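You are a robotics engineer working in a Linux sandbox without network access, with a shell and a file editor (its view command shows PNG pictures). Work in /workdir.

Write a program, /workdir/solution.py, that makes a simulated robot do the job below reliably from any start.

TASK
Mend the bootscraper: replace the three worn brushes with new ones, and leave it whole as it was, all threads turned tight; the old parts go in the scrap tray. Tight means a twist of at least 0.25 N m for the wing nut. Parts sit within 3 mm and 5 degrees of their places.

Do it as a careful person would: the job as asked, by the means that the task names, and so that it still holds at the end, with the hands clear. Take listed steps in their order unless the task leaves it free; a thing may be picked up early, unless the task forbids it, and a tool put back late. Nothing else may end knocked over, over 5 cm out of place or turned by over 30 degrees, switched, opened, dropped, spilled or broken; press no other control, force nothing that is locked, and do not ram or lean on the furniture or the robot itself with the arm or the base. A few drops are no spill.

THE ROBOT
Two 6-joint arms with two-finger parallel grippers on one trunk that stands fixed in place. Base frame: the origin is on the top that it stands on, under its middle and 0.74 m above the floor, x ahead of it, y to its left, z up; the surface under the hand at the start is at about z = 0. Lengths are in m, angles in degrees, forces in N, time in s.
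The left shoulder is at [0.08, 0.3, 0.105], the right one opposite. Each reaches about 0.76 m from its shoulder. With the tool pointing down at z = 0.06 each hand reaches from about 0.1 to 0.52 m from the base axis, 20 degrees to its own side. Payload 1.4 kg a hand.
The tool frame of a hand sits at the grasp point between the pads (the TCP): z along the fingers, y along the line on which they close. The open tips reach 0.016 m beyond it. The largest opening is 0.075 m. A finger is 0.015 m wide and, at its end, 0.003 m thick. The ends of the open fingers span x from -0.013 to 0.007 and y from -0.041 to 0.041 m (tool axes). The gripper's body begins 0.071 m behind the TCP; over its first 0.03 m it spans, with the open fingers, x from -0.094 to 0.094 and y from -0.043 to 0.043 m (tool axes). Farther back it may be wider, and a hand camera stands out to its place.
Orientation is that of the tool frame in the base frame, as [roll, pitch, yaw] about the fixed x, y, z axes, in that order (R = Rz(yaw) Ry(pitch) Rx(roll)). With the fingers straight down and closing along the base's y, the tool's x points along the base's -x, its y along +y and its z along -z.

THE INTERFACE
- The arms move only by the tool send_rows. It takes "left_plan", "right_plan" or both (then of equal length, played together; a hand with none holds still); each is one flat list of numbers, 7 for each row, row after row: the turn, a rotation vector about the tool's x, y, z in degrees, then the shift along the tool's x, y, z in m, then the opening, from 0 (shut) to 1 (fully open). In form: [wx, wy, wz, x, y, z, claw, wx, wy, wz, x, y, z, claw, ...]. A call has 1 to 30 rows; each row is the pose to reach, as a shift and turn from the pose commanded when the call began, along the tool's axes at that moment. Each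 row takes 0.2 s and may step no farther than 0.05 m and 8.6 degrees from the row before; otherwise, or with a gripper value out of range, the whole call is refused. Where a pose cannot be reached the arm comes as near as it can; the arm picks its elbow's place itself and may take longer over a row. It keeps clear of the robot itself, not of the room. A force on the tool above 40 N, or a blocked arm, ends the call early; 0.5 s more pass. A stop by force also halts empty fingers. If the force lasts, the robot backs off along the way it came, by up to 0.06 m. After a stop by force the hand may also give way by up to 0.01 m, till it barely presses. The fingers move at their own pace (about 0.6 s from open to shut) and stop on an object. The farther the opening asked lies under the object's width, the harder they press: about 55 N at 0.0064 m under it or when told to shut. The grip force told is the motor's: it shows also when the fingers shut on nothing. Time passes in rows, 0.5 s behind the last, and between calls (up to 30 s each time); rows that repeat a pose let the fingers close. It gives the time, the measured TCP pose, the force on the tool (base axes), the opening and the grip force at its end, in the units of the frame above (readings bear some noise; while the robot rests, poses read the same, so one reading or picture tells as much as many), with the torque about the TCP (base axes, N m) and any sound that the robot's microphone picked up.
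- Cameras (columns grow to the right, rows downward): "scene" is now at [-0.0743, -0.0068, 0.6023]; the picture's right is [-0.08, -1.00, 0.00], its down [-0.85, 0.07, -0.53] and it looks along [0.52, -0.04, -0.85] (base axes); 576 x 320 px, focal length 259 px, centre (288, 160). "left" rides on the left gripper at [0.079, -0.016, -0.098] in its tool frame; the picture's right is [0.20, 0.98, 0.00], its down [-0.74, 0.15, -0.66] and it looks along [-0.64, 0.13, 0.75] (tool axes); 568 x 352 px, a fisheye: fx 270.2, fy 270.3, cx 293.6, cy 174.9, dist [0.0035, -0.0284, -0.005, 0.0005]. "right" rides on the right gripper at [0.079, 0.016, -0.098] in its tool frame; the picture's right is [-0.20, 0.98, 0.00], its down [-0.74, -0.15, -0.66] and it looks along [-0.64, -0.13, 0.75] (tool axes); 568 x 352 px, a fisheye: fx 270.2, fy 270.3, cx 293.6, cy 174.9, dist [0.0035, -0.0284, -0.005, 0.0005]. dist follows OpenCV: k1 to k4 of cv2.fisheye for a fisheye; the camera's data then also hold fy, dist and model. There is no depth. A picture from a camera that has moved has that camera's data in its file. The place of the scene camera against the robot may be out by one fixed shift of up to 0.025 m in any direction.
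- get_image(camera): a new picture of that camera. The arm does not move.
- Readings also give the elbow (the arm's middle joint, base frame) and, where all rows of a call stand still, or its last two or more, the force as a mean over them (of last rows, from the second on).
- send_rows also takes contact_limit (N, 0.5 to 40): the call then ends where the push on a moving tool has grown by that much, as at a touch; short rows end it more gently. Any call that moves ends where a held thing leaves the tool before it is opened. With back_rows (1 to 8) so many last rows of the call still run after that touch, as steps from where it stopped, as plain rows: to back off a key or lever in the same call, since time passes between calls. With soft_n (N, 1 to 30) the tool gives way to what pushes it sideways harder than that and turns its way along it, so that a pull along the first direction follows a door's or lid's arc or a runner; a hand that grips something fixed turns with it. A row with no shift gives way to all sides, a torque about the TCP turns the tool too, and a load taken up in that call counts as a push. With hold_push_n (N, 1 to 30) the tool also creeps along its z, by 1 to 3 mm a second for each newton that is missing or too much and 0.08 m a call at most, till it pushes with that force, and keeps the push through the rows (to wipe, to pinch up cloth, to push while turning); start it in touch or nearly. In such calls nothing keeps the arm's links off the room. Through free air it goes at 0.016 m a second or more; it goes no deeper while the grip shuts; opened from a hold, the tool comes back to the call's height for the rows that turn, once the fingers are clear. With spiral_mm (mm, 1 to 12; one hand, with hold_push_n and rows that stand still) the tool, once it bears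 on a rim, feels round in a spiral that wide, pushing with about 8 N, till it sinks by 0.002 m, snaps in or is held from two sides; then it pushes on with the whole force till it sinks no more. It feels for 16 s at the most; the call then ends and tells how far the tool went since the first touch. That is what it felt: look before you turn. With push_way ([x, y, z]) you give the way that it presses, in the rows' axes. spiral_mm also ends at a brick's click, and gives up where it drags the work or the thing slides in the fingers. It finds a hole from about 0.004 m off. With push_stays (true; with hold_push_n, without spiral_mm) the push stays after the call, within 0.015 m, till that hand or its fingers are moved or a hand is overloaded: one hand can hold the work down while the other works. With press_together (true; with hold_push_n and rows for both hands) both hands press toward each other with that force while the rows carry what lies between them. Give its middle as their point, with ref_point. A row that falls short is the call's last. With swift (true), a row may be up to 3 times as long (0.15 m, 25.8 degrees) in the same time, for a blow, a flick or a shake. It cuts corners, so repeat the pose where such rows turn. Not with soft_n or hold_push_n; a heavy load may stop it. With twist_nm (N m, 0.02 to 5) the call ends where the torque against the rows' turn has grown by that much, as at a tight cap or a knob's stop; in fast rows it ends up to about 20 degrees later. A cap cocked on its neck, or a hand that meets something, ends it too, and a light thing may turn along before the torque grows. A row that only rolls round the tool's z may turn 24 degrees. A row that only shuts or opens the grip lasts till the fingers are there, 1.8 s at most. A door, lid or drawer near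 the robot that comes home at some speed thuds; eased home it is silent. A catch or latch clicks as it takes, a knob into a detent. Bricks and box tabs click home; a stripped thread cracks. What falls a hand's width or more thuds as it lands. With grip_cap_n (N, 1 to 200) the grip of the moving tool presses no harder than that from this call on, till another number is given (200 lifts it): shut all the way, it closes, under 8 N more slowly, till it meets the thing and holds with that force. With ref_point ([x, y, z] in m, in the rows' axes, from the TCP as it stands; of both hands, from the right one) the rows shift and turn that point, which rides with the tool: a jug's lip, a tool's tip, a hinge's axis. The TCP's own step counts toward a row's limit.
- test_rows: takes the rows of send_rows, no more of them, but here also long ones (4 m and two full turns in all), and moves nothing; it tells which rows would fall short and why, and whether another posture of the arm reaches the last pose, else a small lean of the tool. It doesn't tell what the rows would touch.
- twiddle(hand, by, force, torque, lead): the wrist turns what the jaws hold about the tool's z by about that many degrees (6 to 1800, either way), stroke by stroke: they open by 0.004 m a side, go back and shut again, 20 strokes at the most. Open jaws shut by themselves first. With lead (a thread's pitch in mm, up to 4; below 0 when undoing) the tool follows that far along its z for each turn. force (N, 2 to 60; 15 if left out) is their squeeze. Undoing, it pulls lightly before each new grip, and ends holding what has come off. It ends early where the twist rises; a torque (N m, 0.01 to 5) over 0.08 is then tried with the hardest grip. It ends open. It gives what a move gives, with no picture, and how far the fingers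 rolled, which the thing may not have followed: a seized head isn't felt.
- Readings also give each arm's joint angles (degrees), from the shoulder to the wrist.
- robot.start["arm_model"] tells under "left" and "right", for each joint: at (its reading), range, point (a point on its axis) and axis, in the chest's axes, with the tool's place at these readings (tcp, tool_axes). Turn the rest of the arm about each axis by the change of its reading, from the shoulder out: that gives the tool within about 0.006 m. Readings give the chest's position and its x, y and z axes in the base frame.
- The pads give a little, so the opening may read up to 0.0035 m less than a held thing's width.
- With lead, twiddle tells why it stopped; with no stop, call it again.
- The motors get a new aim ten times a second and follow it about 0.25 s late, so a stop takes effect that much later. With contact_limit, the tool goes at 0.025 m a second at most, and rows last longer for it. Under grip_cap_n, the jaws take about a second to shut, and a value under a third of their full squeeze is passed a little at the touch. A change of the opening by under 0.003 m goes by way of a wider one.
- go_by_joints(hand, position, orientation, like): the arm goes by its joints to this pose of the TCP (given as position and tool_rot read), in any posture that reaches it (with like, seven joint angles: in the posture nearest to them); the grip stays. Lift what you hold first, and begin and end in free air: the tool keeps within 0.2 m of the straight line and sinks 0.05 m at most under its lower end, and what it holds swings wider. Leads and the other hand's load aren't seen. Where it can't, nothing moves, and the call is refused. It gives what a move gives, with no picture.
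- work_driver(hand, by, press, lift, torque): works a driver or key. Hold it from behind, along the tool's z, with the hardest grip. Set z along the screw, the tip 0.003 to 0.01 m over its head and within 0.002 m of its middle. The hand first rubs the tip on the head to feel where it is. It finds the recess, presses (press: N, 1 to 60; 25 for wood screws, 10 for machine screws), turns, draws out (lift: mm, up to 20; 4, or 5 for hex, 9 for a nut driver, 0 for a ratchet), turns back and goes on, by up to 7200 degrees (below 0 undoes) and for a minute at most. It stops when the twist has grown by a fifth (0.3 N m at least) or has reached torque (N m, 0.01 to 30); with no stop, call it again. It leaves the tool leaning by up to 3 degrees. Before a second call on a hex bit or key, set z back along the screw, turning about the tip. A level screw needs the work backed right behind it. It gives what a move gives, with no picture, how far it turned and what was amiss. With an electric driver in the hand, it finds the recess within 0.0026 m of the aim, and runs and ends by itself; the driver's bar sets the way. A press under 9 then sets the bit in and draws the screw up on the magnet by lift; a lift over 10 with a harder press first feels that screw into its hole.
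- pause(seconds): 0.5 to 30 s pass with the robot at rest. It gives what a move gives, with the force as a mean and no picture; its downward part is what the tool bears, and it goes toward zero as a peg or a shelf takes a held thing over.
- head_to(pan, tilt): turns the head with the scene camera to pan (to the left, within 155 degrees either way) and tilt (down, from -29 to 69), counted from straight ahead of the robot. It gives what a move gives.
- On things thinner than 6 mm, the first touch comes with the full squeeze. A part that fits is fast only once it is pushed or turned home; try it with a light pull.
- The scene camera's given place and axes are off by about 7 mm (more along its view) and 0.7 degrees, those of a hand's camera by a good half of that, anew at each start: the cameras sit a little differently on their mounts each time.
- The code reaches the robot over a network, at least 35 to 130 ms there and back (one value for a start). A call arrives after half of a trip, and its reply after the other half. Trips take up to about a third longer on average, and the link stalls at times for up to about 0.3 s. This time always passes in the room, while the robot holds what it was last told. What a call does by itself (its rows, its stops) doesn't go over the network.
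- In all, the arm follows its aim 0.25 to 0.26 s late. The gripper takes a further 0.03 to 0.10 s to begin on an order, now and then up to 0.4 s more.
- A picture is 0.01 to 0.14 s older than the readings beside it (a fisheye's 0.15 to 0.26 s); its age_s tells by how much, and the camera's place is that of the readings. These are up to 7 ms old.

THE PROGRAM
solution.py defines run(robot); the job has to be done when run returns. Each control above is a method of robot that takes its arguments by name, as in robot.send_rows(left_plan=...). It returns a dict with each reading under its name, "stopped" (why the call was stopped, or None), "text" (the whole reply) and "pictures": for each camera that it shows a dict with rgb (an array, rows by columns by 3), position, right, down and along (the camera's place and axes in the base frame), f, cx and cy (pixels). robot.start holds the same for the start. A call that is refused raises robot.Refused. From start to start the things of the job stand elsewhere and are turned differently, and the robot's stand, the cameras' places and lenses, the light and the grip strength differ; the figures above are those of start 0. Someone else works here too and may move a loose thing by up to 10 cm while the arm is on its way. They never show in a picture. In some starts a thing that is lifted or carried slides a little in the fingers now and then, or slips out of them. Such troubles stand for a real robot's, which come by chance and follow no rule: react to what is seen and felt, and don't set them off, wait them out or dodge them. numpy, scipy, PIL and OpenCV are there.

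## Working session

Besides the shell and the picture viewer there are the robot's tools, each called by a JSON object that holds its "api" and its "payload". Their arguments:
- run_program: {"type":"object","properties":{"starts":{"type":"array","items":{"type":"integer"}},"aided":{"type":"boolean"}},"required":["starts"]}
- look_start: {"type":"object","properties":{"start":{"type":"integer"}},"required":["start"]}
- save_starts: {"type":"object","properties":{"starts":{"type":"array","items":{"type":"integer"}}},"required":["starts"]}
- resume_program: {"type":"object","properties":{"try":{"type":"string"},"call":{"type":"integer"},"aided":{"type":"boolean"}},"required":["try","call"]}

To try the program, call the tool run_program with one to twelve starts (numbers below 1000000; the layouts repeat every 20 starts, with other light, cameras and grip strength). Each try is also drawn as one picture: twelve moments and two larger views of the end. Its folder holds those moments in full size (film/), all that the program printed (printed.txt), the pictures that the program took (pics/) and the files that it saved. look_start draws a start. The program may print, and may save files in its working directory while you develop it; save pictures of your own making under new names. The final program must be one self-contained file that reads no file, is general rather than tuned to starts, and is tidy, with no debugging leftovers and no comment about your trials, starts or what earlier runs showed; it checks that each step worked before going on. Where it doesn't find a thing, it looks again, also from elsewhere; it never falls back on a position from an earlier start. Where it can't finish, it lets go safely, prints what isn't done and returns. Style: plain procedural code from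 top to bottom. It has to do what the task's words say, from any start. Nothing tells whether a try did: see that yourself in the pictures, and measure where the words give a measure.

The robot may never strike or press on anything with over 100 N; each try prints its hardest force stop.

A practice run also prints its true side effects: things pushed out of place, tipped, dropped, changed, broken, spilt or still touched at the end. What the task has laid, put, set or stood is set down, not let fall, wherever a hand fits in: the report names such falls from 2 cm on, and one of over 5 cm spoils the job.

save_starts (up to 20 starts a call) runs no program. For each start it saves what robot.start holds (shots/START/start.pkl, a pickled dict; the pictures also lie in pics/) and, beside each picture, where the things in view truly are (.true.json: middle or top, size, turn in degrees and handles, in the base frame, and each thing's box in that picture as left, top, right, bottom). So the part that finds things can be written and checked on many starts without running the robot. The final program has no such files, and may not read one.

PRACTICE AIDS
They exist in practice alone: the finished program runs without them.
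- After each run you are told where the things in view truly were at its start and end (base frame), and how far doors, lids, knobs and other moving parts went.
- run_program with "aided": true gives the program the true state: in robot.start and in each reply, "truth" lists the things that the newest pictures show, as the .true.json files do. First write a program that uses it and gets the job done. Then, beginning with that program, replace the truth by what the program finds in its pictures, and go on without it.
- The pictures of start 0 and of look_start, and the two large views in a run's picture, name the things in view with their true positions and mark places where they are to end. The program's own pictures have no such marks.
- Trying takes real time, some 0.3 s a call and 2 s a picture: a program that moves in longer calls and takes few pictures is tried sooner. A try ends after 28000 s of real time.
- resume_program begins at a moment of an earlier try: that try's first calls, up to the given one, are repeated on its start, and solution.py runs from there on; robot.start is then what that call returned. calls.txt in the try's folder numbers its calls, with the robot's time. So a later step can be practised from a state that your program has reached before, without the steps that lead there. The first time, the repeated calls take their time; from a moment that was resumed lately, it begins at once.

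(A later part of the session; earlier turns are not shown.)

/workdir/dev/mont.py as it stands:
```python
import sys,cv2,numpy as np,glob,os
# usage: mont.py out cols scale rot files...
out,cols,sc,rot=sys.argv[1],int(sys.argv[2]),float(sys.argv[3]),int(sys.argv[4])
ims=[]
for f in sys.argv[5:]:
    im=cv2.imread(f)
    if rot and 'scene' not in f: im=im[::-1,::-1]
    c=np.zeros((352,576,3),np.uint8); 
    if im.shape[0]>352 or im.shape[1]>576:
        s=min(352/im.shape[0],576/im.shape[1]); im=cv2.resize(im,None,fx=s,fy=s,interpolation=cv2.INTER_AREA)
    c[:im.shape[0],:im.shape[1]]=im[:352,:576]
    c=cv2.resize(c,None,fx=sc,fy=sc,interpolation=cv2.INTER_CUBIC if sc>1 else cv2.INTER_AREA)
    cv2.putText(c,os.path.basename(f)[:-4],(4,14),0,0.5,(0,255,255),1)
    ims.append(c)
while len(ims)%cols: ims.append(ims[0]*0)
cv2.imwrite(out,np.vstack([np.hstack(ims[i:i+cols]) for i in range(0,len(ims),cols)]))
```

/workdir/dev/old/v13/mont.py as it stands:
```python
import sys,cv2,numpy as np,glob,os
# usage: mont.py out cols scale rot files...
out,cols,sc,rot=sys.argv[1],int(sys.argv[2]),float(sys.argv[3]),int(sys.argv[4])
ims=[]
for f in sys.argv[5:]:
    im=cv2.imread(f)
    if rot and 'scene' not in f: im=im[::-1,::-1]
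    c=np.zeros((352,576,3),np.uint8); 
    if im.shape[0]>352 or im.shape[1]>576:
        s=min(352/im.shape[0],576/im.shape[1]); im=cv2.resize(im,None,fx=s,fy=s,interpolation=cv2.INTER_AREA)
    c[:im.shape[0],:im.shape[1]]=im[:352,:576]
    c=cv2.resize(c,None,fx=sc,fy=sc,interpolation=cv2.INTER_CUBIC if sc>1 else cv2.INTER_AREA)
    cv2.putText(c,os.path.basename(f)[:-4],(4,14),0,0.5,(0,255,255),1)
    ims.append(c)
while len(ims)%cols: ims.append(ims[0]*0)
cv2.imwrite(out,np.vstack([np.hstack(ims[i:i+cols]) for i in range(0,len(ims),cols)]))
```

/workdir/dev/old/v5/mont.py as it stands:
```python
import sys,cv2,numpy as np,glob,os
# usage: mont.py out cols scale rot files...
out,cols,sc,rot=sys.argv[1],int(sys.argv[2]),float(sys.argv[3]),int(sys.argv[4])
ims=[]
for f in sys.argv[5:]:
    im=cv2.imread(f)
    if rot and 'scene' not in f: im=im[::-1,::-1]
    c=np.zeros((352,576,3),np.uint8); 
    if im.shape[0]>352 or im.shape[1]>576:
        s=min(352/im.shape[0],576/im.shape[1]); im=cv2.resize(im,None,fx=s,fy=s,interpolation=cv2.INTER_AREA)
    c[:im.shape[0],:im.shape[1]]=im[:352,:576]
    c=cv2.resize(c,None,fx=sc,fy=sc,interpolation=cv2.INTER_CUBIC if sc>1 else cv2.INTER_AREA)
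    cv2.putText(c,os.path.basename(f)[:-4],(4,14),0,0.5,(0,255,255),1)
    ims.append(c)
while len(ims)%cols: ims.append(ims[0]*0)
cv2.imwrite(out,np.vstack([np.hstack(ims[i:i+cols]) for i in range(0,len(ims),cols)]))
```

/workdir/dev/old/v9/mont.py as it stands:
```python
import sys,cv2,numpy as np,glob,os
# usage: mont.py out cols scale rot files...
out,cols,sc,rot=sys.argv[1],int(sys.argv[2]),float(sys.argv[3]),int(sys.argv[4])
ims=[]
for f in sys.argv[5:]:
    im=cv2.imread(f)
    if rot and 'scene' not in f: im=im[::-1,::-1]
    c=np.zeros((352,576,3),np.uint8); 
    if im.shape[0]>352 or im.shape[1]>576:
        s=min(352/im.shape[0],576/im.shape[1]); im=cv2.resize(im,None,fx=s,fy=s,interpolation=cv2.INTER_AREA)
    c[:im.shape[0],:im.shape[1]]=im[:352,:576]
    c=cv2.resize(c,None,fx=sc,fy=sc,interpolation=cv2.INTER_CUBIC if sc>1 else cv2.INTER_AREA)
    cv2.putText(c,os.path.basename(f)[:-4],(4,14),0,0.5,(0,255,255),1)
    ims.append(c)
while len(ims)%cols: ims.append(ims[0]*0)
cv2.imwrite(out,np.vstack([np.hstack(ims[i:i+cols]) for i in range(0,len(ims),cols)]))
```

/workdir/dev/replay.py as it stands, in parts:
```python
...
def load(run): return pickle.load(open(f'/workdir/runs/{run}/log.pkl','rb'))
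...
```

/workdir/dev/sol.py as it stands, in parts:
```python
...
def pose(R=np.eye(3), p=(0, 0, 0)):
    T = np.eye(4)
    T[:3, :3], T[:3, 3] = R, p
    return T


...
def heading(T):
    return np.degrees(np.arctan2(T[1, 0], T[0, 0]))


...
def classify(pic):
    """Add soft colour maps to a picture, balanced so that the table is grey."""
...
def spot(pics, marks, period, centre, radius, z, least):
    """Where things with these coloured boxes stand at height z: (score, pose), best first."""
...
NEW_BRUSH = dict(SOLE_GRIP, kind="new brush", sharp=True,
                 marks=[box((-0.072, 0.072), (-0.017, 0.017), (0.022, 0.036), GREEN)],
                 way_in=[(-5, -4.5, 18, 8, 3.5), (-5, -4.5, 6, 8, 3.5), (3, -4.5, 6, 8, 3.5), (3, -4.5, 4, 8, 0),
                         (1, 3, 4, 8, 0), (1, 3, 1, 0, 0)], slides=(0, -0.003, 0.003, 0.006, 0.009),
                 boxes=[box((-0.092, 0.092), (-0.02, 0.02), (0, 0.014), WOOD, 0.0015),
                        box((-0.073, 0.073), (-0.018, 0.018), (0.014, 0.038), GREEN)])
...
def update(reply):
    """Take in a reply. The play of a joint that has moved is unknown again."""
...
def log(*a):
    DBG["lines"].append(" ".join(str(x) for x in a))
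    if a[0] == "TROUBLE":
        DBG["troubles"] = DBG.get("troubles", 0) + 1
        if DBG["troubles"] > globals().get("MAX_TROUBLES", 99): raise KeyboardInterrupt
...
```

View /tmp/m1.png

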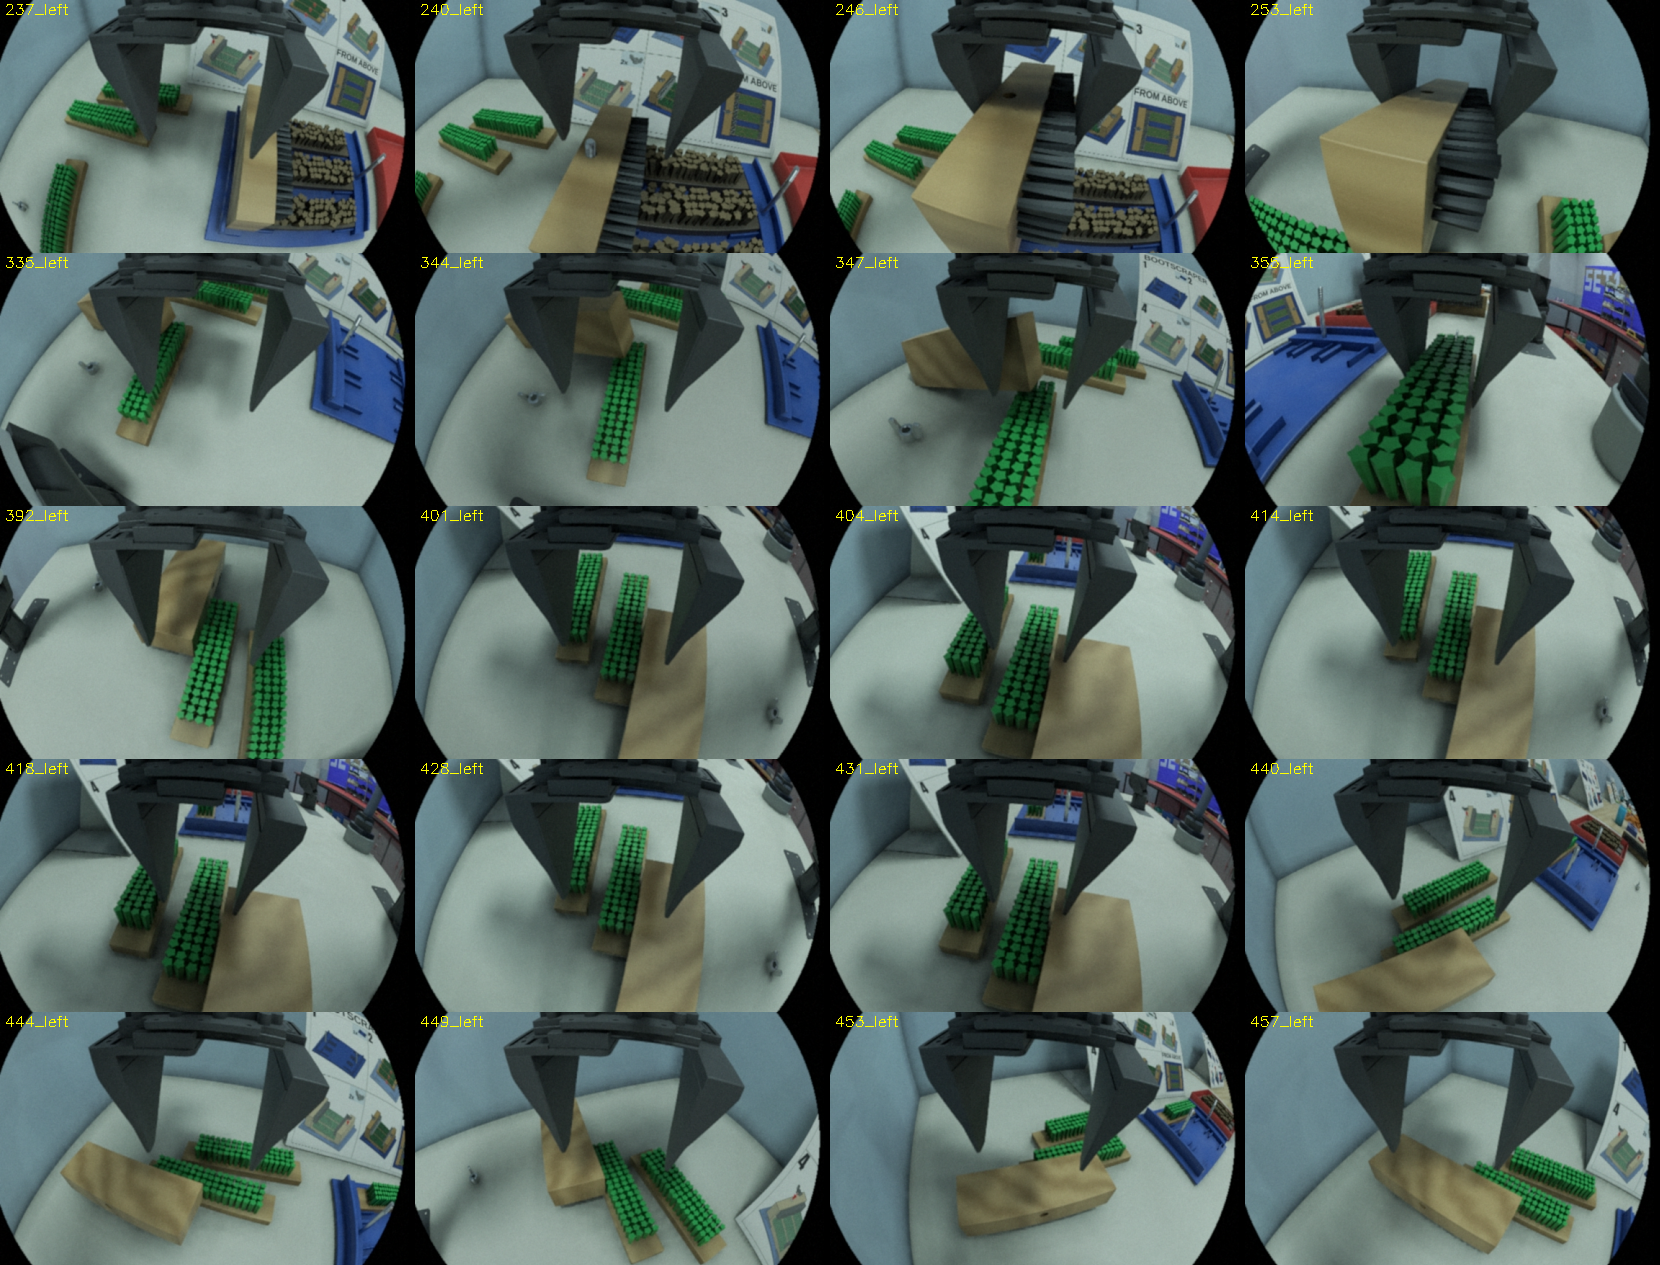

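View /tmp/m2.png

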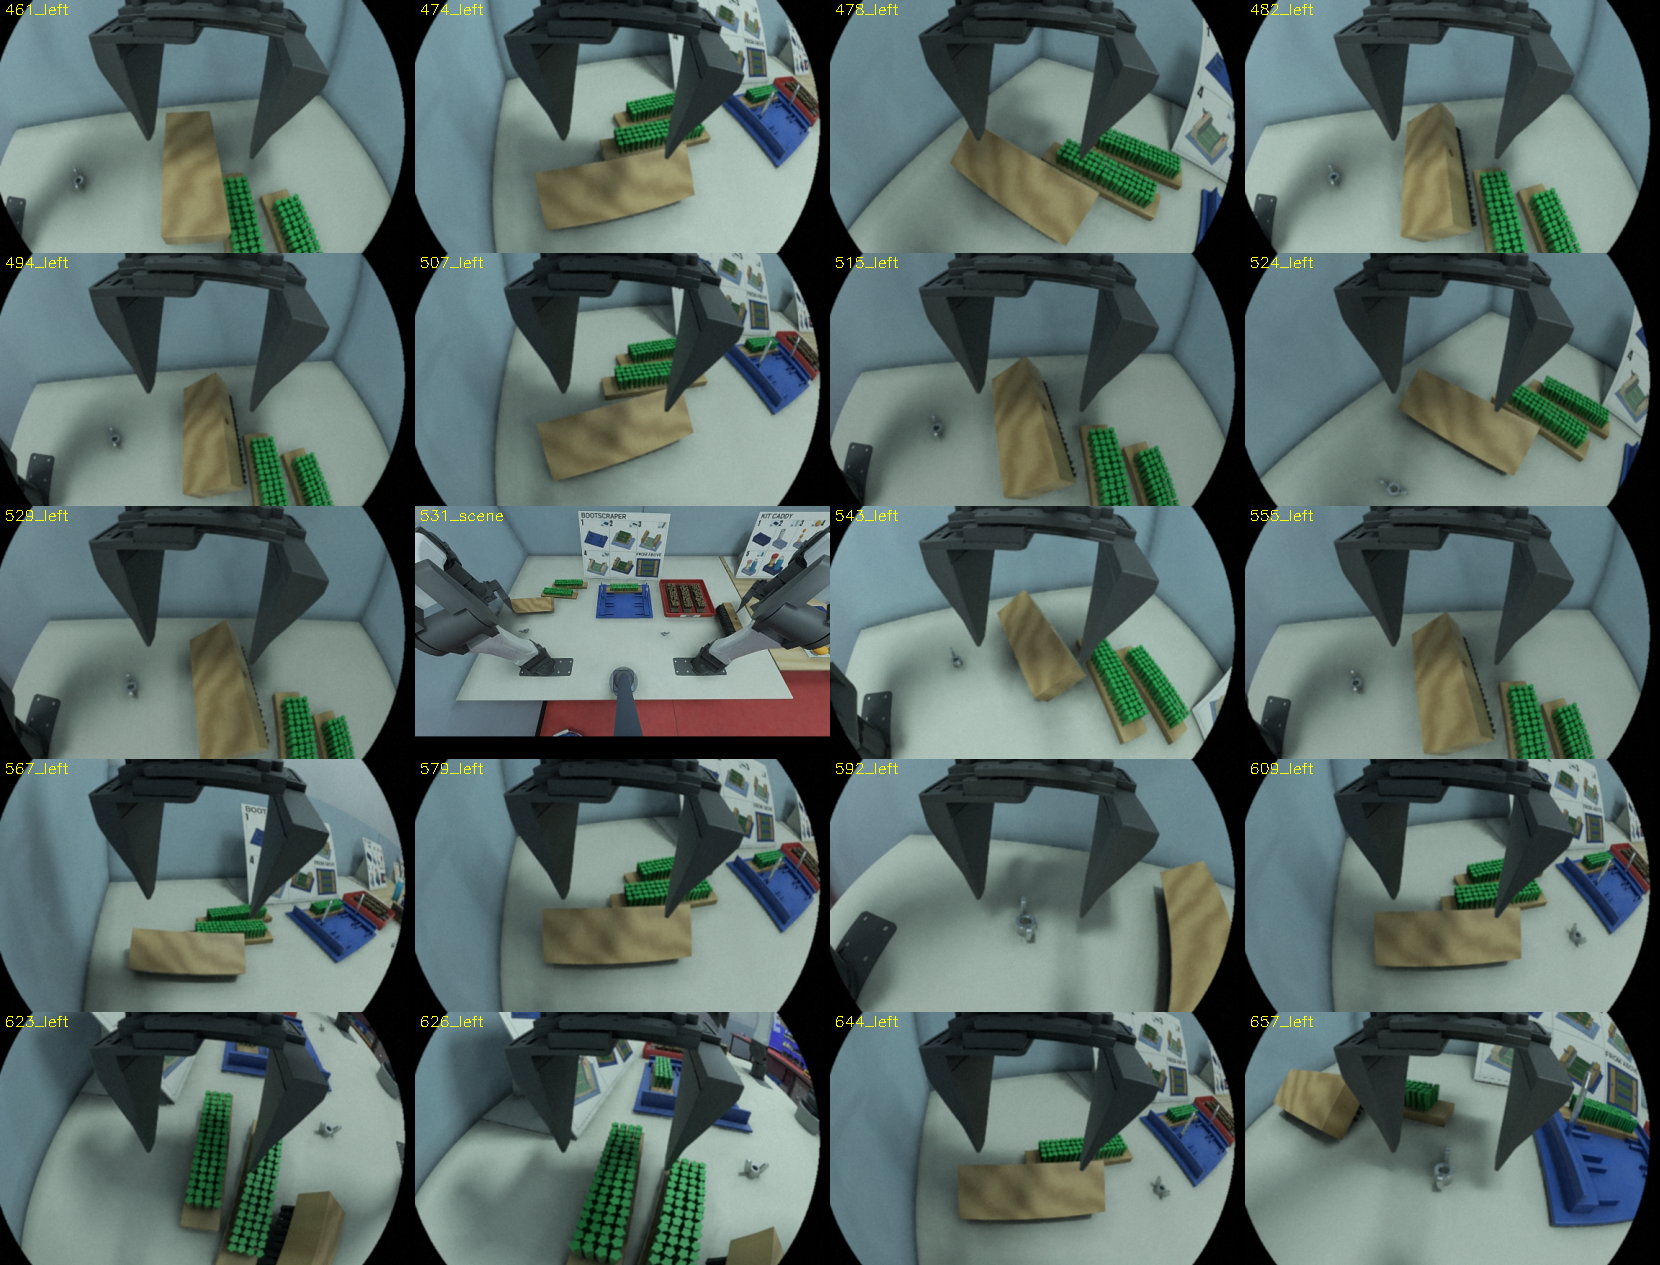

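```bash
cd /workdir/runs/026_start182; sed -n 246,266p calls.txt | tr '\n' ';'; echo; ls film; cd pics; python3 /workdir/dev/mont.py /tmp/m1.png 3 1.0 1 246_left.png 250_left.png 253_left.png 263_right.png 018_scene.png 335_left.png; python3 - <<'E'
from PIL import Image
import glob
m=Image.open('/tmp/m1.png'); f=sorted(glob.glob('../film/*'))
w=Image.new('RGB',(m.width,m.height+400)); w.paste(m,(0,0))
for k,i in enumerate((5,6,7)): w.paste(Image.open(f[i]).crop((60,60,400,300)).resize((566,400)),(576*k,m.height))
w.save('/tmp/m1.png')
E
cd ../../026_start173/pics; ls | grep png | sed 's/.png//' | tr '\n' ' '; echo; cd ../../026_start180/pics; ls | grep png | sed 's/.png//' | tr '\n' ' '
```

```text
246 403.9 s get_image;247 405.7 s send_rows;248 406.8 s pause;249 406.9 s get_image;250 408.6 s send_rows;251 410.1 s send_rows;252 411.3 s send_rows;253 412.5 s send_rows;254 412.6 s test_rows;255 416.8 s send_rows;256 418.1 s pause;257 418.2 s get_image;258 419.9 s send_rows;259 420.7 s send_rows;260 422.1 s send_rows;261 422.9 s send_rows;262 423.8 s send_rows;263 424.8 s send_rows;264 426.2 s send_rows;265 427.1 s test_rows;266 427.5 s test_rows;
00_0s.png
01_38s.png
02_84s.png
03_128s.png
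04_202s.png
05_315s.png
06_486s.png
07_634s.png
08_749s.png
09_882s.png
10_1088s.png
11_1278s.png
000_left 000_right 000_scene 002_scene 008_left 013_left 017_left 025_right 027_scene 032_right 037_right 041_right 050_right 069_right 089_right 1001_right 1009_right 1012_right 1027_right 1030_right 1037_right 1052_right 1068_right 107_right 1083_right 1100_right 1119_right 1128_right 1131_right 1145_right 1148_right 1155_right 1171_right 1186_right 1201_right 135_right 138_right 144_right 148_right 158_right 161_right 169_right 188_right 208_right 227_right 255_left 258_left 265_left 269_left 280_right 283_right 290_right 303_right 306_right 315_right 327_right 330_right 338_right 351_left 355_left 363_left 373_right 377_right 384_right 387_right 394_right 401_left 404_left 411_left 422_right 425_right 432_right 435_right 444_right 450_left 453_left 461_left 464_left 472_left 477_left 480_left 487_left 490_left 528_left 535_left 538_left 576_left 582_left 591_left 594_left 602_left 605_left 643_left 649_left 652_left 690_left 696_left 705_left 708_left 715_left 718_left 756_left 762_left 766_left 803_left 809_left 819_left 822_left 829_left 832_left 873_left 879_left 882_left 920_left 926_left 935_left 938_left 945_left 948_left 968_left 974_right 977_right 984_right 987_right 997_right 
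000_left 000_right 000_scene 002_scene 008_left 015_right 018_scene 023_right 028_right 032_right 040_right 060_right 079_right 098_right 1010_right 1025_right 1043_right 126_right 129_right 135_right 139_right 149_right 152_right 160_right 177_right 194_right 211_right 236_right 239_right 245_right 249_right 252_right 261_right 264_right 271_right 284_right 287_right 296_right 308_right 311_right 319_right 332_left 336_left 343_left 354_right 357_right 364_right 367_right 375_right 381_left 384_left 391_left 402_right 405_right 413_right 422_right 425_right 432_right 435_right 443_right 450_left 453_left 460_left 463_left 470_left 476_right 479_right 486_right 489_right 499_right 505_right 508_right 515_right 518_right 528_right 532_right 541_right 544_right 564_right 567_right 575_right 590_right 606_right 622_right 642_right 651_right 654_right 720_right 723_right 732_right 737_right 741_right 758_right 762_right 766_right 771_right 779_right 782_right 855_right 858_right 937_right 946_right 949_right 969_right 972_right 979_right 995_right 
```

View /tmp/m1.png

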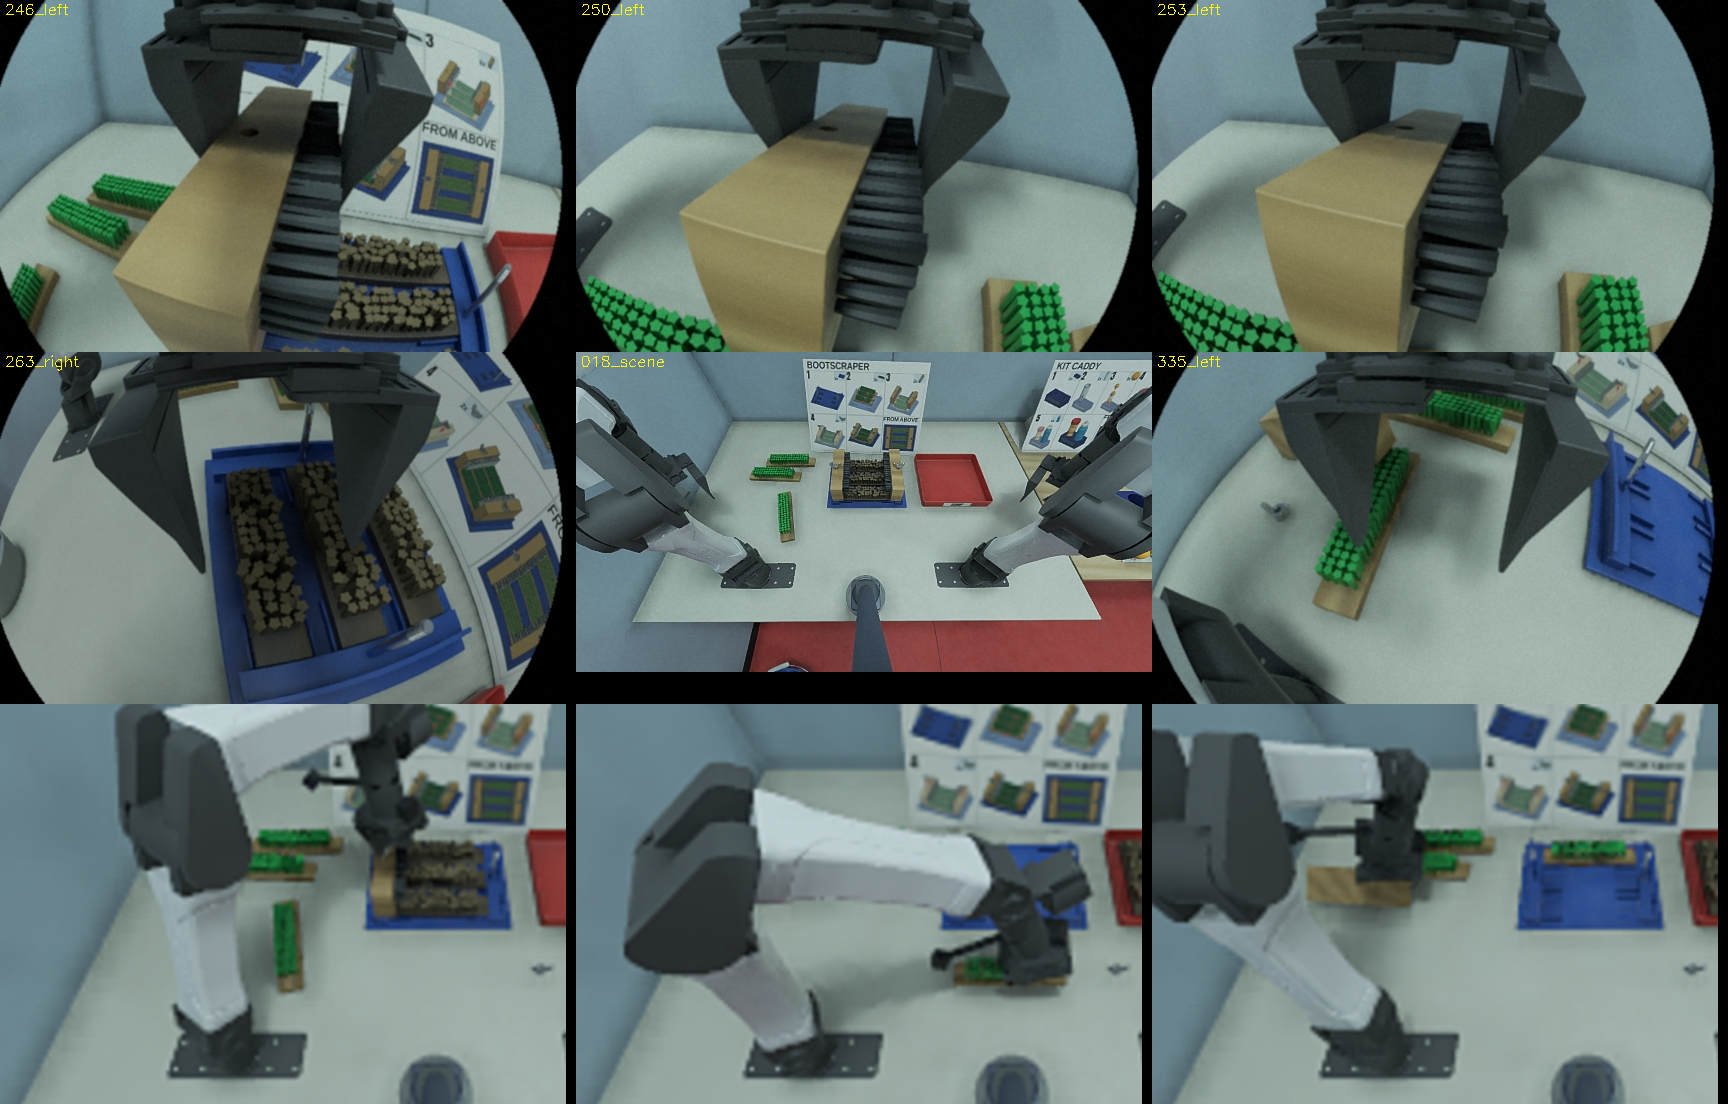

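```bash
cd /workdir/dev; cat > off.py <<'E'
"""Offline look at the pictures of a run without a log."""
import json, cv2, numpy as np
from sol import *
import sol
def raw(run, name):
    d=json.load(open('/workdir/runs/%s/pics/%s.json'%(run,name)))
    d['rgb']=cv2.imread('/workdir/runs/%s/pics/%s.png'%(run,name))[...,::-1].copy()
    return d
def pic(run, name):
    d=classify(raw(run,name)); u,_,vt=np.linalg.svd(np.c_[d['right'],d['down'],d['along']])
    d.update(camera=pose(u@vt,d['position'])); return d
E
python3 - <<'E'
from off import *
for n in '018_scene 150_left 212_left 237_left 240_left 246_left 250_left 253_left 335_left 344_left'.split():
    p=pic('026_start182',n)
    f=spot([p],NEW_BRUSH['marks'],180,(0.3,0.28),0.2,0,0.15)
    print(n,np.round(p['position'],3),[(round(float(s),2),(1000*T[:2,3]).round().tolist(),round(heading(T))) for s,T in f[:3]])
E
cd /workdir/runs/026_start173/pics; python3 /workdir/dev/mont.py /tmp/m1.png 4 0.72 1 255_left.png 258_left.png 265_left.png 269_left.png 477_left.png 480_left.png 487_left.png 490_left.png 528_left.png 535_left.png 538_left.png 576_left.png 602_left.png 605_left.png 715_left.png 718_left.png 829_left.png 832_left.png 945_left.png 948_left.png; cd ../../026_start180/pics;  python3 /workdir/dev/mont.py /tmp/m2.png 4 0.72 1 642_right.png 651_right.png 654_right.png 720_right.png 723_right.png 732_right.png 737_right.png 741_right.png 758_right.png 762_right.png 771_right.png 779_right.png 782_right.png 855_right.png 858_right.png 937_right.png 946_right.png 949_right.png 969_right.png 972_right.png
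```

```text
018_scene [-0.077  0.     0.6  ] [(0.87, [254.0, 262.0], 14), (0.82, [426.0, 332.0], -90), (0.79, [492.0, 287.0], -90)]
150_left [0.271 0.145 0.244] [(0.95, [426.0, 315.0], 86), (0.92, [492.0, 270.0], -90), (0.26, [258.0, 245.0], 14)]
212_left [0.421 0.174 0.201] [(0.4, [265.0, 245.0], 14), (0.22, [244.0, 276.0], 58), (0.2, [475.0, 196.0], -62)]
237_left [0.265 0.13  0.25 ] [(0.9, [426.0, 318.0], 86), (0.81, [254.0, 315.0], 10), (0.32, [492.0, 273.0], -90)]
240_left [0.276 0.05  0.189] [(0.89, [426.0, 315.0], 86), (0.84, [500.0, 276.0], -90), (0.3, [300.0, 368.0], -78)]
246_left [0.276 0.056 0.23 ] [(0.92, [430.0, 318.0], 86), (0.73, [500.0, 280.0], -90), (0.44, [258.0, 308.0], 14)]
250_left [0.325 0.327 0.139] [(0.4, [202.0, 332.0], 10), (0.36, [419.0, 340.0], -90), (0.3, [380.0, 350.0], 50)]
253_left [0.325 0.326 0.133] [(0.39, [209.0, 329.0], 10), (0.39, [416.0, 336.0], -90), (0.29, [377.0, 350.0], 46)]
335_left [0.147 0.208 0.206] [(0.58, [251.0, 318.0], 10), (0.32, [422.0, 318.0], 82), (0.24, [454.0, 280.0], -58)]
344_left [0.159 0.29  0.206] [(0.78, [251.0, 329.0], 10), (0.44, [419.0, 357.0], 86), (0.25, [458.0, 329.0], 30)]
```

View /tmp/m1.png

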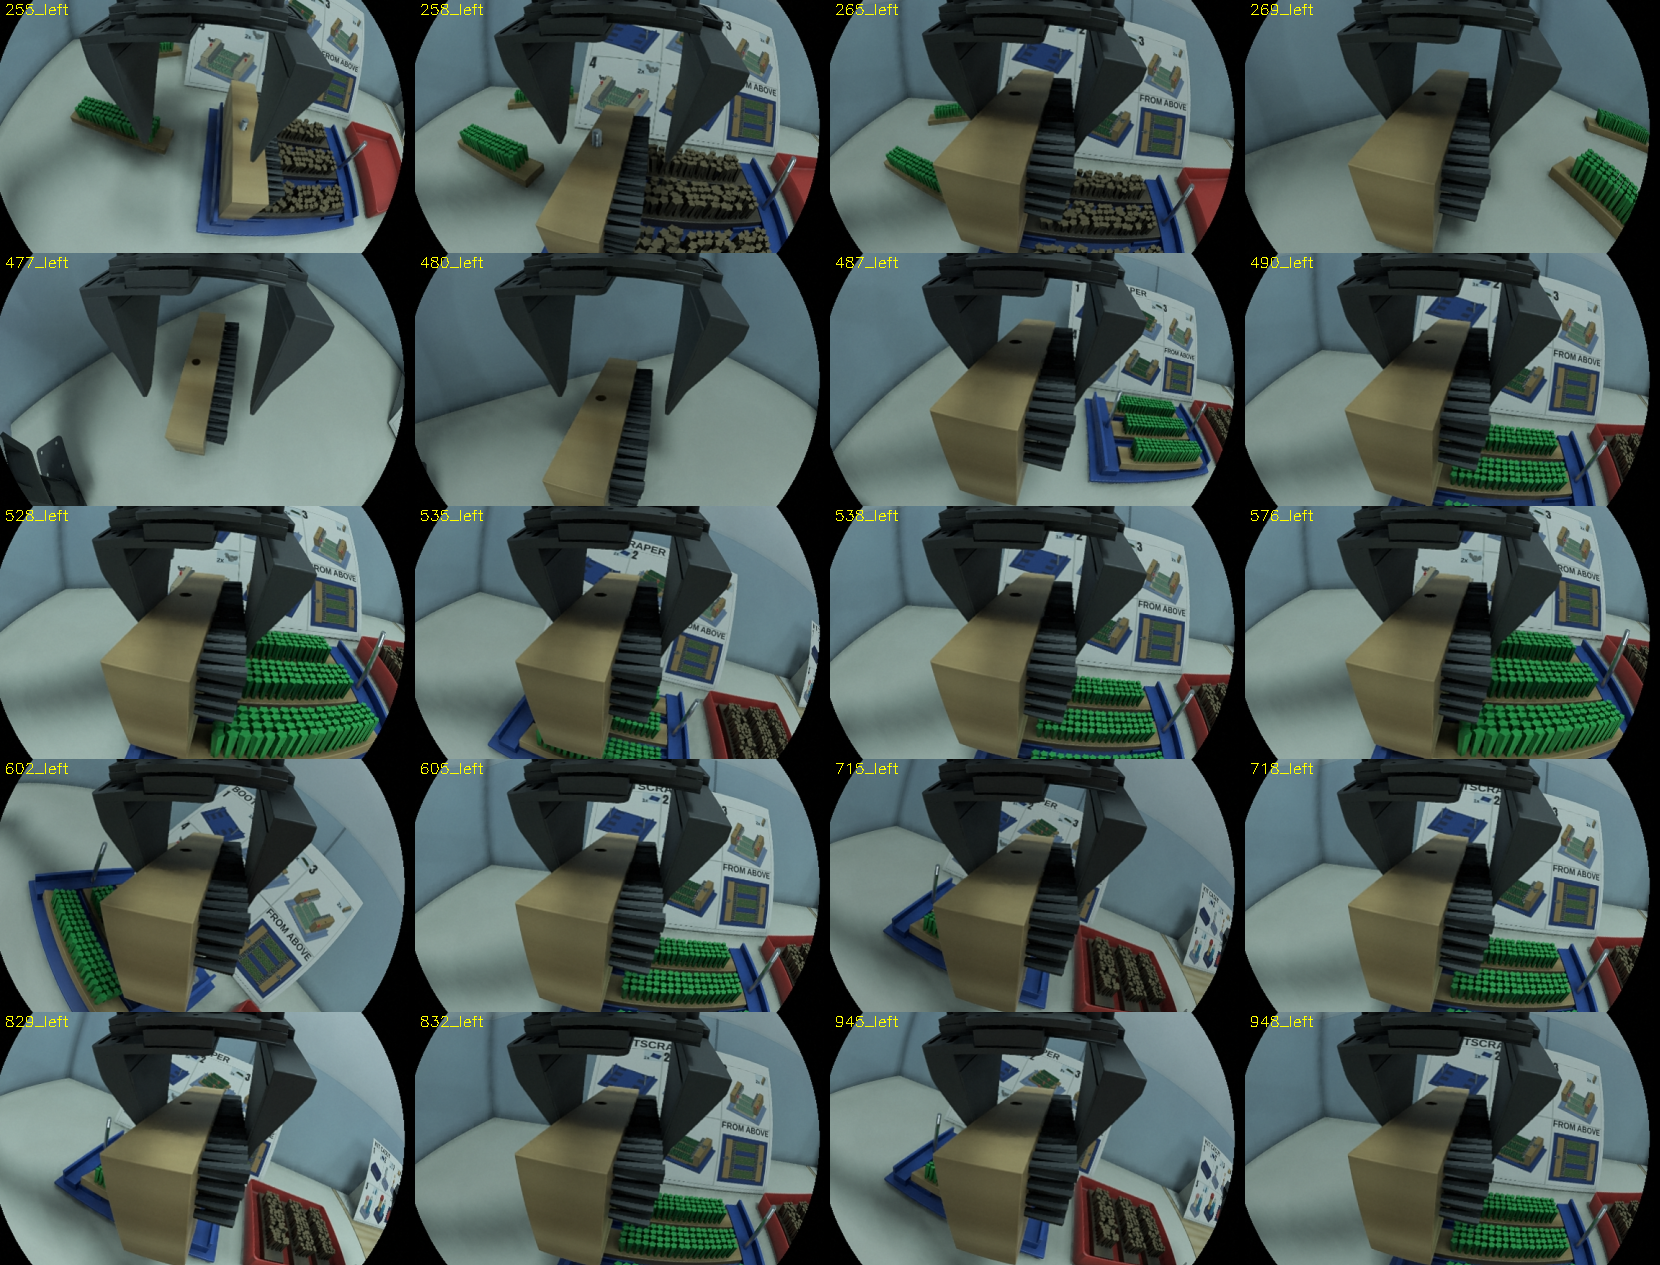

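View /tmp/m2.png

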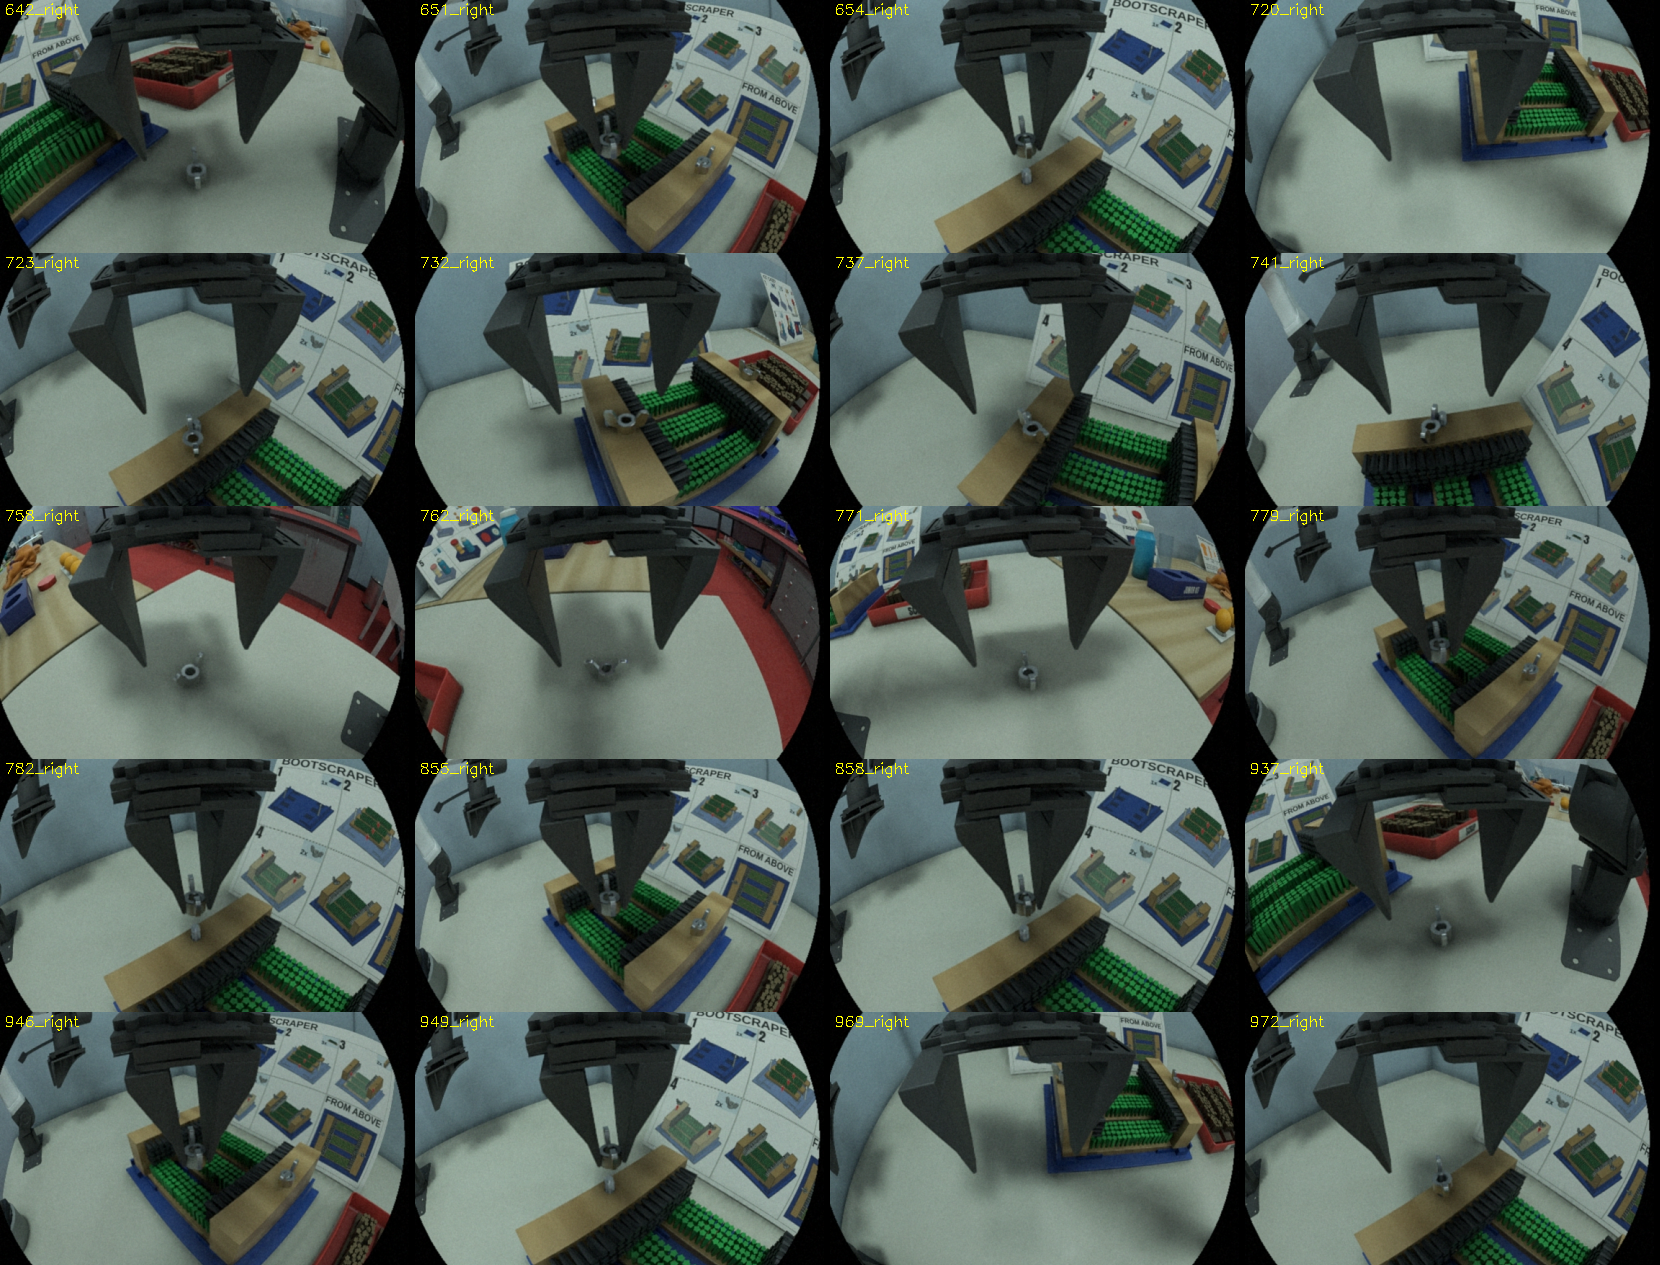

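```bash
cd /workdir/dev; cat mock.py | cut -c1-330; cat replay.py
```

```text
"""Kinematic dry run of the planning on the saved layouts: mock.py seed start..."""
from replay import *
import sol,os
from scipy.spatial.transform import Rotation as Rot
class Mock:
    class Refused(Exception): pass
    def __init__(s,start): s.start=start; s.t=0; s.q={}; s.cmd={}; s.gap={}; s.tw=0; s.leaf=9; s.h={}
    def reply(s,stopped=None,**k):
        r=dict(stopped=stopped,time_s=s.t,**k)
        for n,a in S['arms'].items():
            q=s.q.get(n,a["motors"]); T=forward(a,q)[0]; g=s.gap.get(n,.075)
            r.update({n+'_position':T[:3,3],n+'_tool_rot':Rot.from_matrix(T[:3,:3]).as_euler('xyz',degrees=True),n+'_joint angles':np.insert(q,2,0),n+'_finger_gap':g,n+'_gripper_force':50*(a['opening']==0),n+'_ft_force':[0,0,0],n+'_moment':[0,0,.6]})
        return r
    def test_rows(s,**k): return dict(text='every row is in reach')
    def go_by_joints(s,**k): raise s.Refused()
    def pause(s,**k): s.t+=.5; return s.reply()
    def head_to(s,**k): s.t+=1; return s.reply()
    def send_rows(s,left_plan=None,right_plan=None,swift=False,**o):
        n='left' if left_plan else 'right'; a=S['arms'][n]; rows=np.array(left_plan or right_plan).reshape(-1,7); assert len(rows)<=30
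        C=s.cmd.get(n,a['read']); q=s.q.get(n,a["motors"]); last=C; aim=q; k=3 if swift else 1
        for r in rows:
            T=C@nudge(np.r_[r[3:6],rad(r[:3])]); d,g=apart(last,T); assert d<=.05*k and g<=8.6*k,(d,g); last=T
            aim,m=inverse(a,T,aim); assert m and min(*(aim-a['range'][:,0]),*(a['range'][:,1]-aim))>0,('limit',aim); s.q2=min(getattr(s,'q2',99),aim[2]); tgt=aim-strain(a,aim)-sag(a,aim); fr=FRICTION+DRAG*(reach(a,T)-.2); q=tgt-np.clip(tgt-q,-fr,fr); s.t+=.2
            pts=hand_points(s.gap.get(n,.075))
            if a['load']: pts=np.r_[pts,apply(a['load']['seat'],cloud(a['load']['boxes']))]
            E=a['chest']
            for ax,p,an in zip(a['axes'][:2],a['points'][:2],rad(q-a['at'])): E=E@pose(rot(ax*an),p-rot(ax*an)@p)
            s.elbow=min(getattr(s,'elbow',9),wrist_room(a,[tool(a,q=q)])[0])
            P=apply(tool(a,q=q),pts); L=s.L; x0=L['centre'][0]-L['size'][1]/2
            lf=np.max([(x0+.73*P[:,2]-P[:,0])*.81,np.abs(P[:,1]-L['centre'][1])-.21,P[:,2]-.265],0).min(); s.leaf=min(s.leaf,lf)
            cl=clearance([tool(a,q=q)],pts)[0] if sys._getframe(4).f_code.co_name=='travel' else 1
            if cl<.006: log('CLOSE',round(1000*cl),(1000*tool(a,q=q)[:3,3]).round())
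            if a['load'] and sys._getframe(4).f_code.co_name=='travel': s.h.setdefault(a['load']['kind'],[]).append(P[:,2].min())
            if lf<.02: log("LEAF",round(1000*lf),(1000*tool(a,q=q)[:3,3]).round())
        s.cmd[n]=last; s.q[n]=q; s.t+=.5; op=rows[-1,6]*.075
        if op==0:
            if a['load']: op=a['load']['width']
            else: op=min((t for t in S['things'].values() if 'width' in t),key=lambda t:norm(apply(place(t['name']),(0,t['middle'],t['height']))-tool(a,q=q)[:3,3]))['width']
        s.t+=abs(op-s.gap.get(n,.075))*6; s.gap[n]=op
        if 'twist_nm' in o:
            s.tw+=1
            if s.tw%13==0: s.cmd[n]=forward(a,q)[0]; return s.reply('twist')
        return s.reply()
def dry(st,seed,verbose=False):
    T=shot(st); m=Mock(R.start); m.L=[t for t in T if t['name']=='leaflet'][0]; rng=np.random.default_rng(seed*100+st)
    DBG.update(lines=[],moves=[],checks=[],step=0,calls=0,depth=0)
    def survey():
        by=[t for t in T if t['name']=='bootscraper base'][0]['centre'][1]; S['ends']={s:dict(arm=None,given=shift(z=.6),ray=np.array([0,by+s*.59,-.6])) for s in (1,-1)}
        for a in S['arms'].values():
            S['x'][a['index'][:6]]=np.clip(rng.normal(size=6),-2,2)*ARM_SD[:6]*(seed>0); go(a,shift(z=.05)@tool(a)); travel(a,down(.22,.3*a['side'],.16)); go(a,down(.2,.3*a['side'],.11,0,-15)); go_home(a)
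        k=0
        for t in T:
            P=shift(*t['centre'][:2])@turn(z=t['yaw'])
            if t['name']=='bootscraper base': enter('base',BASE); put('base',P@turn(z=90),.001,1)
            if t['name']=='scrap tray': enter('tray',TRAY); put('tray',P@turn(z=wrap(t['yaw'],90)-t['yaw']),.001,1)
            if t['name'].startswith('green'): k+=1; enter('new brush %d'%k,NEW_BRUSH); put('new brush %d'%k,P,.001,1)
        for k,seat in enumerate(SOLE_SEATS): enter('worn brush %d'%(k+1),WORN_BRUSH,'base',seat)
        for side in SIDE: enter(side+' side brush',SIDE_BRUSH,'base',SIDE_SEATS[side]); enter(side+' wing nut',NUT,'base',NUT_SEATS[side])
        find(nearer_arm(place("tray")), "tray", shift(*place("tray")[:3, 3]) @ down(0, 0, 0.03))
    sol.survey=survey; sol.photo=lambda a:None; sol.see=lambda *a:1.; sol.respot=lambda *a:True; sol.check_place=lambda *a:None; sol.check_seat=lambda *a:None; sol.watch_neighbours=lambda *a:None; sol.dump=lambda:None; sol.check_load=lambda a:None
    def gauge(a,T):
        seat=a['load']['seat']; gauge_nut(a,T); a['load']['seat']=seat
    sol.gauge_nut=gauge; sol.is_borne=lambda a,g: is_borne(a,g) or True
    if os.environ.get('REDO'):
        def twice():
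            assemble(); log('REDO'); take_off_sides()
            for name in hosted('base'): sol.bring(name)
            assemble()
        sol.assemble=twice
    t0=time.time(); sol.run(m); L=DBG['lines']
    sp=[-float(l.split()[6]) for l in L if l.startswith(' travel')]
    print('start',st,'t %.0f cpu %.0f'%(m.t,time.time()-t0),'leaf %.0f elbow %.0f q2 %.0f'%(1000*m.leaf,1000*m.elbow,m.q2),'lack',sorted(sp)[:3],'close',sorted(int(l.split()[1]) for l in L if l.startswith('CLOSE'))[:3],'|',' '.join(l.split()[1][0]+l.split()[2][0]+':'+l.split()[4][0]+l.split()[-2]+('/'+l.split()[-1] if l.split()[
    open('/tmp/mock_%d.txt'%st,'w').write('\n'.join(L))
    return draw(st,m.L)
def draw(st,L):
    im=np.full((320,620,3),235,np.uint8); px=lambda P:np.round(np.c_[320-400*P[:,1],300-400*P[:,0]]).astype(np.int32)
    def poly(T,b,c): cv2.polylines(im,[px(apply(T,[(b[0][0],b[0][1],0),(b[1][0],b[0][1],0),(b[1][0],b[1][1],0),(b[0][0],b[1][1],0)]))],True,c,1)
    for b in ROBOT+[box((0,.7),(table_end(1),table_end(-1)),(0,0),0)]: poly(np.eye(4),b,(0,0,0))
    poly(shift(*L['centre'][:2]),box((-.096,.096),(-.21,.21),(0,0),0),(150,150,150))
    for c in DBG['checks']+[(0,0,zlib.compress(state()))]:
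        S.update(pickle.loads(zlib.decompress(c[2])))
        for n in hosted(None):
            for b in S['things'][n]['boxes'][:2]: poly(place(n),b,{'n':(0,160,0),'b':(200,0,0),'t':(0,0,200),'w':(0,100,160)}.get(n[0],(160,0,160)))
    for e,f in zip(DBG['moves'],DBG['moves'][1:]):
        if e['load'] and not f['load'] and e['tool'][2,3]<.022: cv2.circle(im,tuple(px(e['tool'][None,:3,3])[0]),3,(0,120,255),-1)
    cv2.putText(im,str(st),(4,16),0,.6,(0,0,0),2); return im
if __name__=='__main__':
    ims=[dry(int(st),int(sys.argv[1])) for st in sys.argv[2:]]
    while len(ims)%3: ims.append(ims[0]*0)
    cv2.imwrite('/workdir/pics/m.png',np.vstack([np.hstack(ims[i:i+3]) for i in range(0,len(ims),3)]))
import sys,pickle,cv2,numpy as np,time,zlib
import sol
from sol import *
def load(run): return pickle.load(open(f'/workdir/runs/{run}/log.pkl','rb'))
def modernise():
    for n,t in S['things'].items():
        for k,K in dict(nut=NUT,worn=WORN_BRUSH,new=NEW_BRUSH,side=SIDE_BRUSH,base=BASE,tray=TRAY).items():
            if k in n: t.update(K)
    for a in S['arms'].values(): a.setdefault('snags',[])
    if 'left' in S.get('ends',()): S['ends']={s:dict(arm=None,given=shift(z=.6),ray=np.array([0,S['ends'][n],-.6])) for n,s in SIDE.items()}
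def check(run,k):
    D=load(run); S.update(pickle.loads(zlib.decompress([c for c in D['checks'] if c[0]==k][0][2]))); modernise(); return D
def restore(D,i,state=True):
    e=D['pics'][i]; pic=classify(dict(e['pic'],rgb=cv2.imdecode(e['png'],1)))
    pic['hidden']=np.unpackbits(e['hidden'])[:pic['hidden'].size].reshape(pic['hidden'].shape)>0
    if state: S.update(pickle.loads(zlib.decompress(e['S'])))
    for n,t in S['things'].items():
        for k,K in dict(nut=NUT,worn=WORN_BRUSH,new=NEW_BRUSH,side=SIDE_BRUSH,base=BASE,tray=TRAY).items():
            if k in n: t.update(K)
        t.setdefault("askew",False); t.setdefault("tight",False); t.setdefault("alarms",0)
    modernise()
    pic['arm']=S['arms'][e['arm']] if e['arm'] else None
    return pic
import json,glob
class R: pass
def shot(s):
    R.start=pickle.load(open(f'/workdir/shots/{s}/start.pkl','rb')); sol._begin(R); T={}
    for f in glob.glob(f'/workdir/shots/{s}/pics/*.true.json'):
        for t in json.load(open(f))['things']:
            if 'centre' in t: T[(t['name'],tuple(t['centre']))]=t
    return list(T.values())
np.set_printoptions(precision=3,linewidth=200,suppress=True)
```

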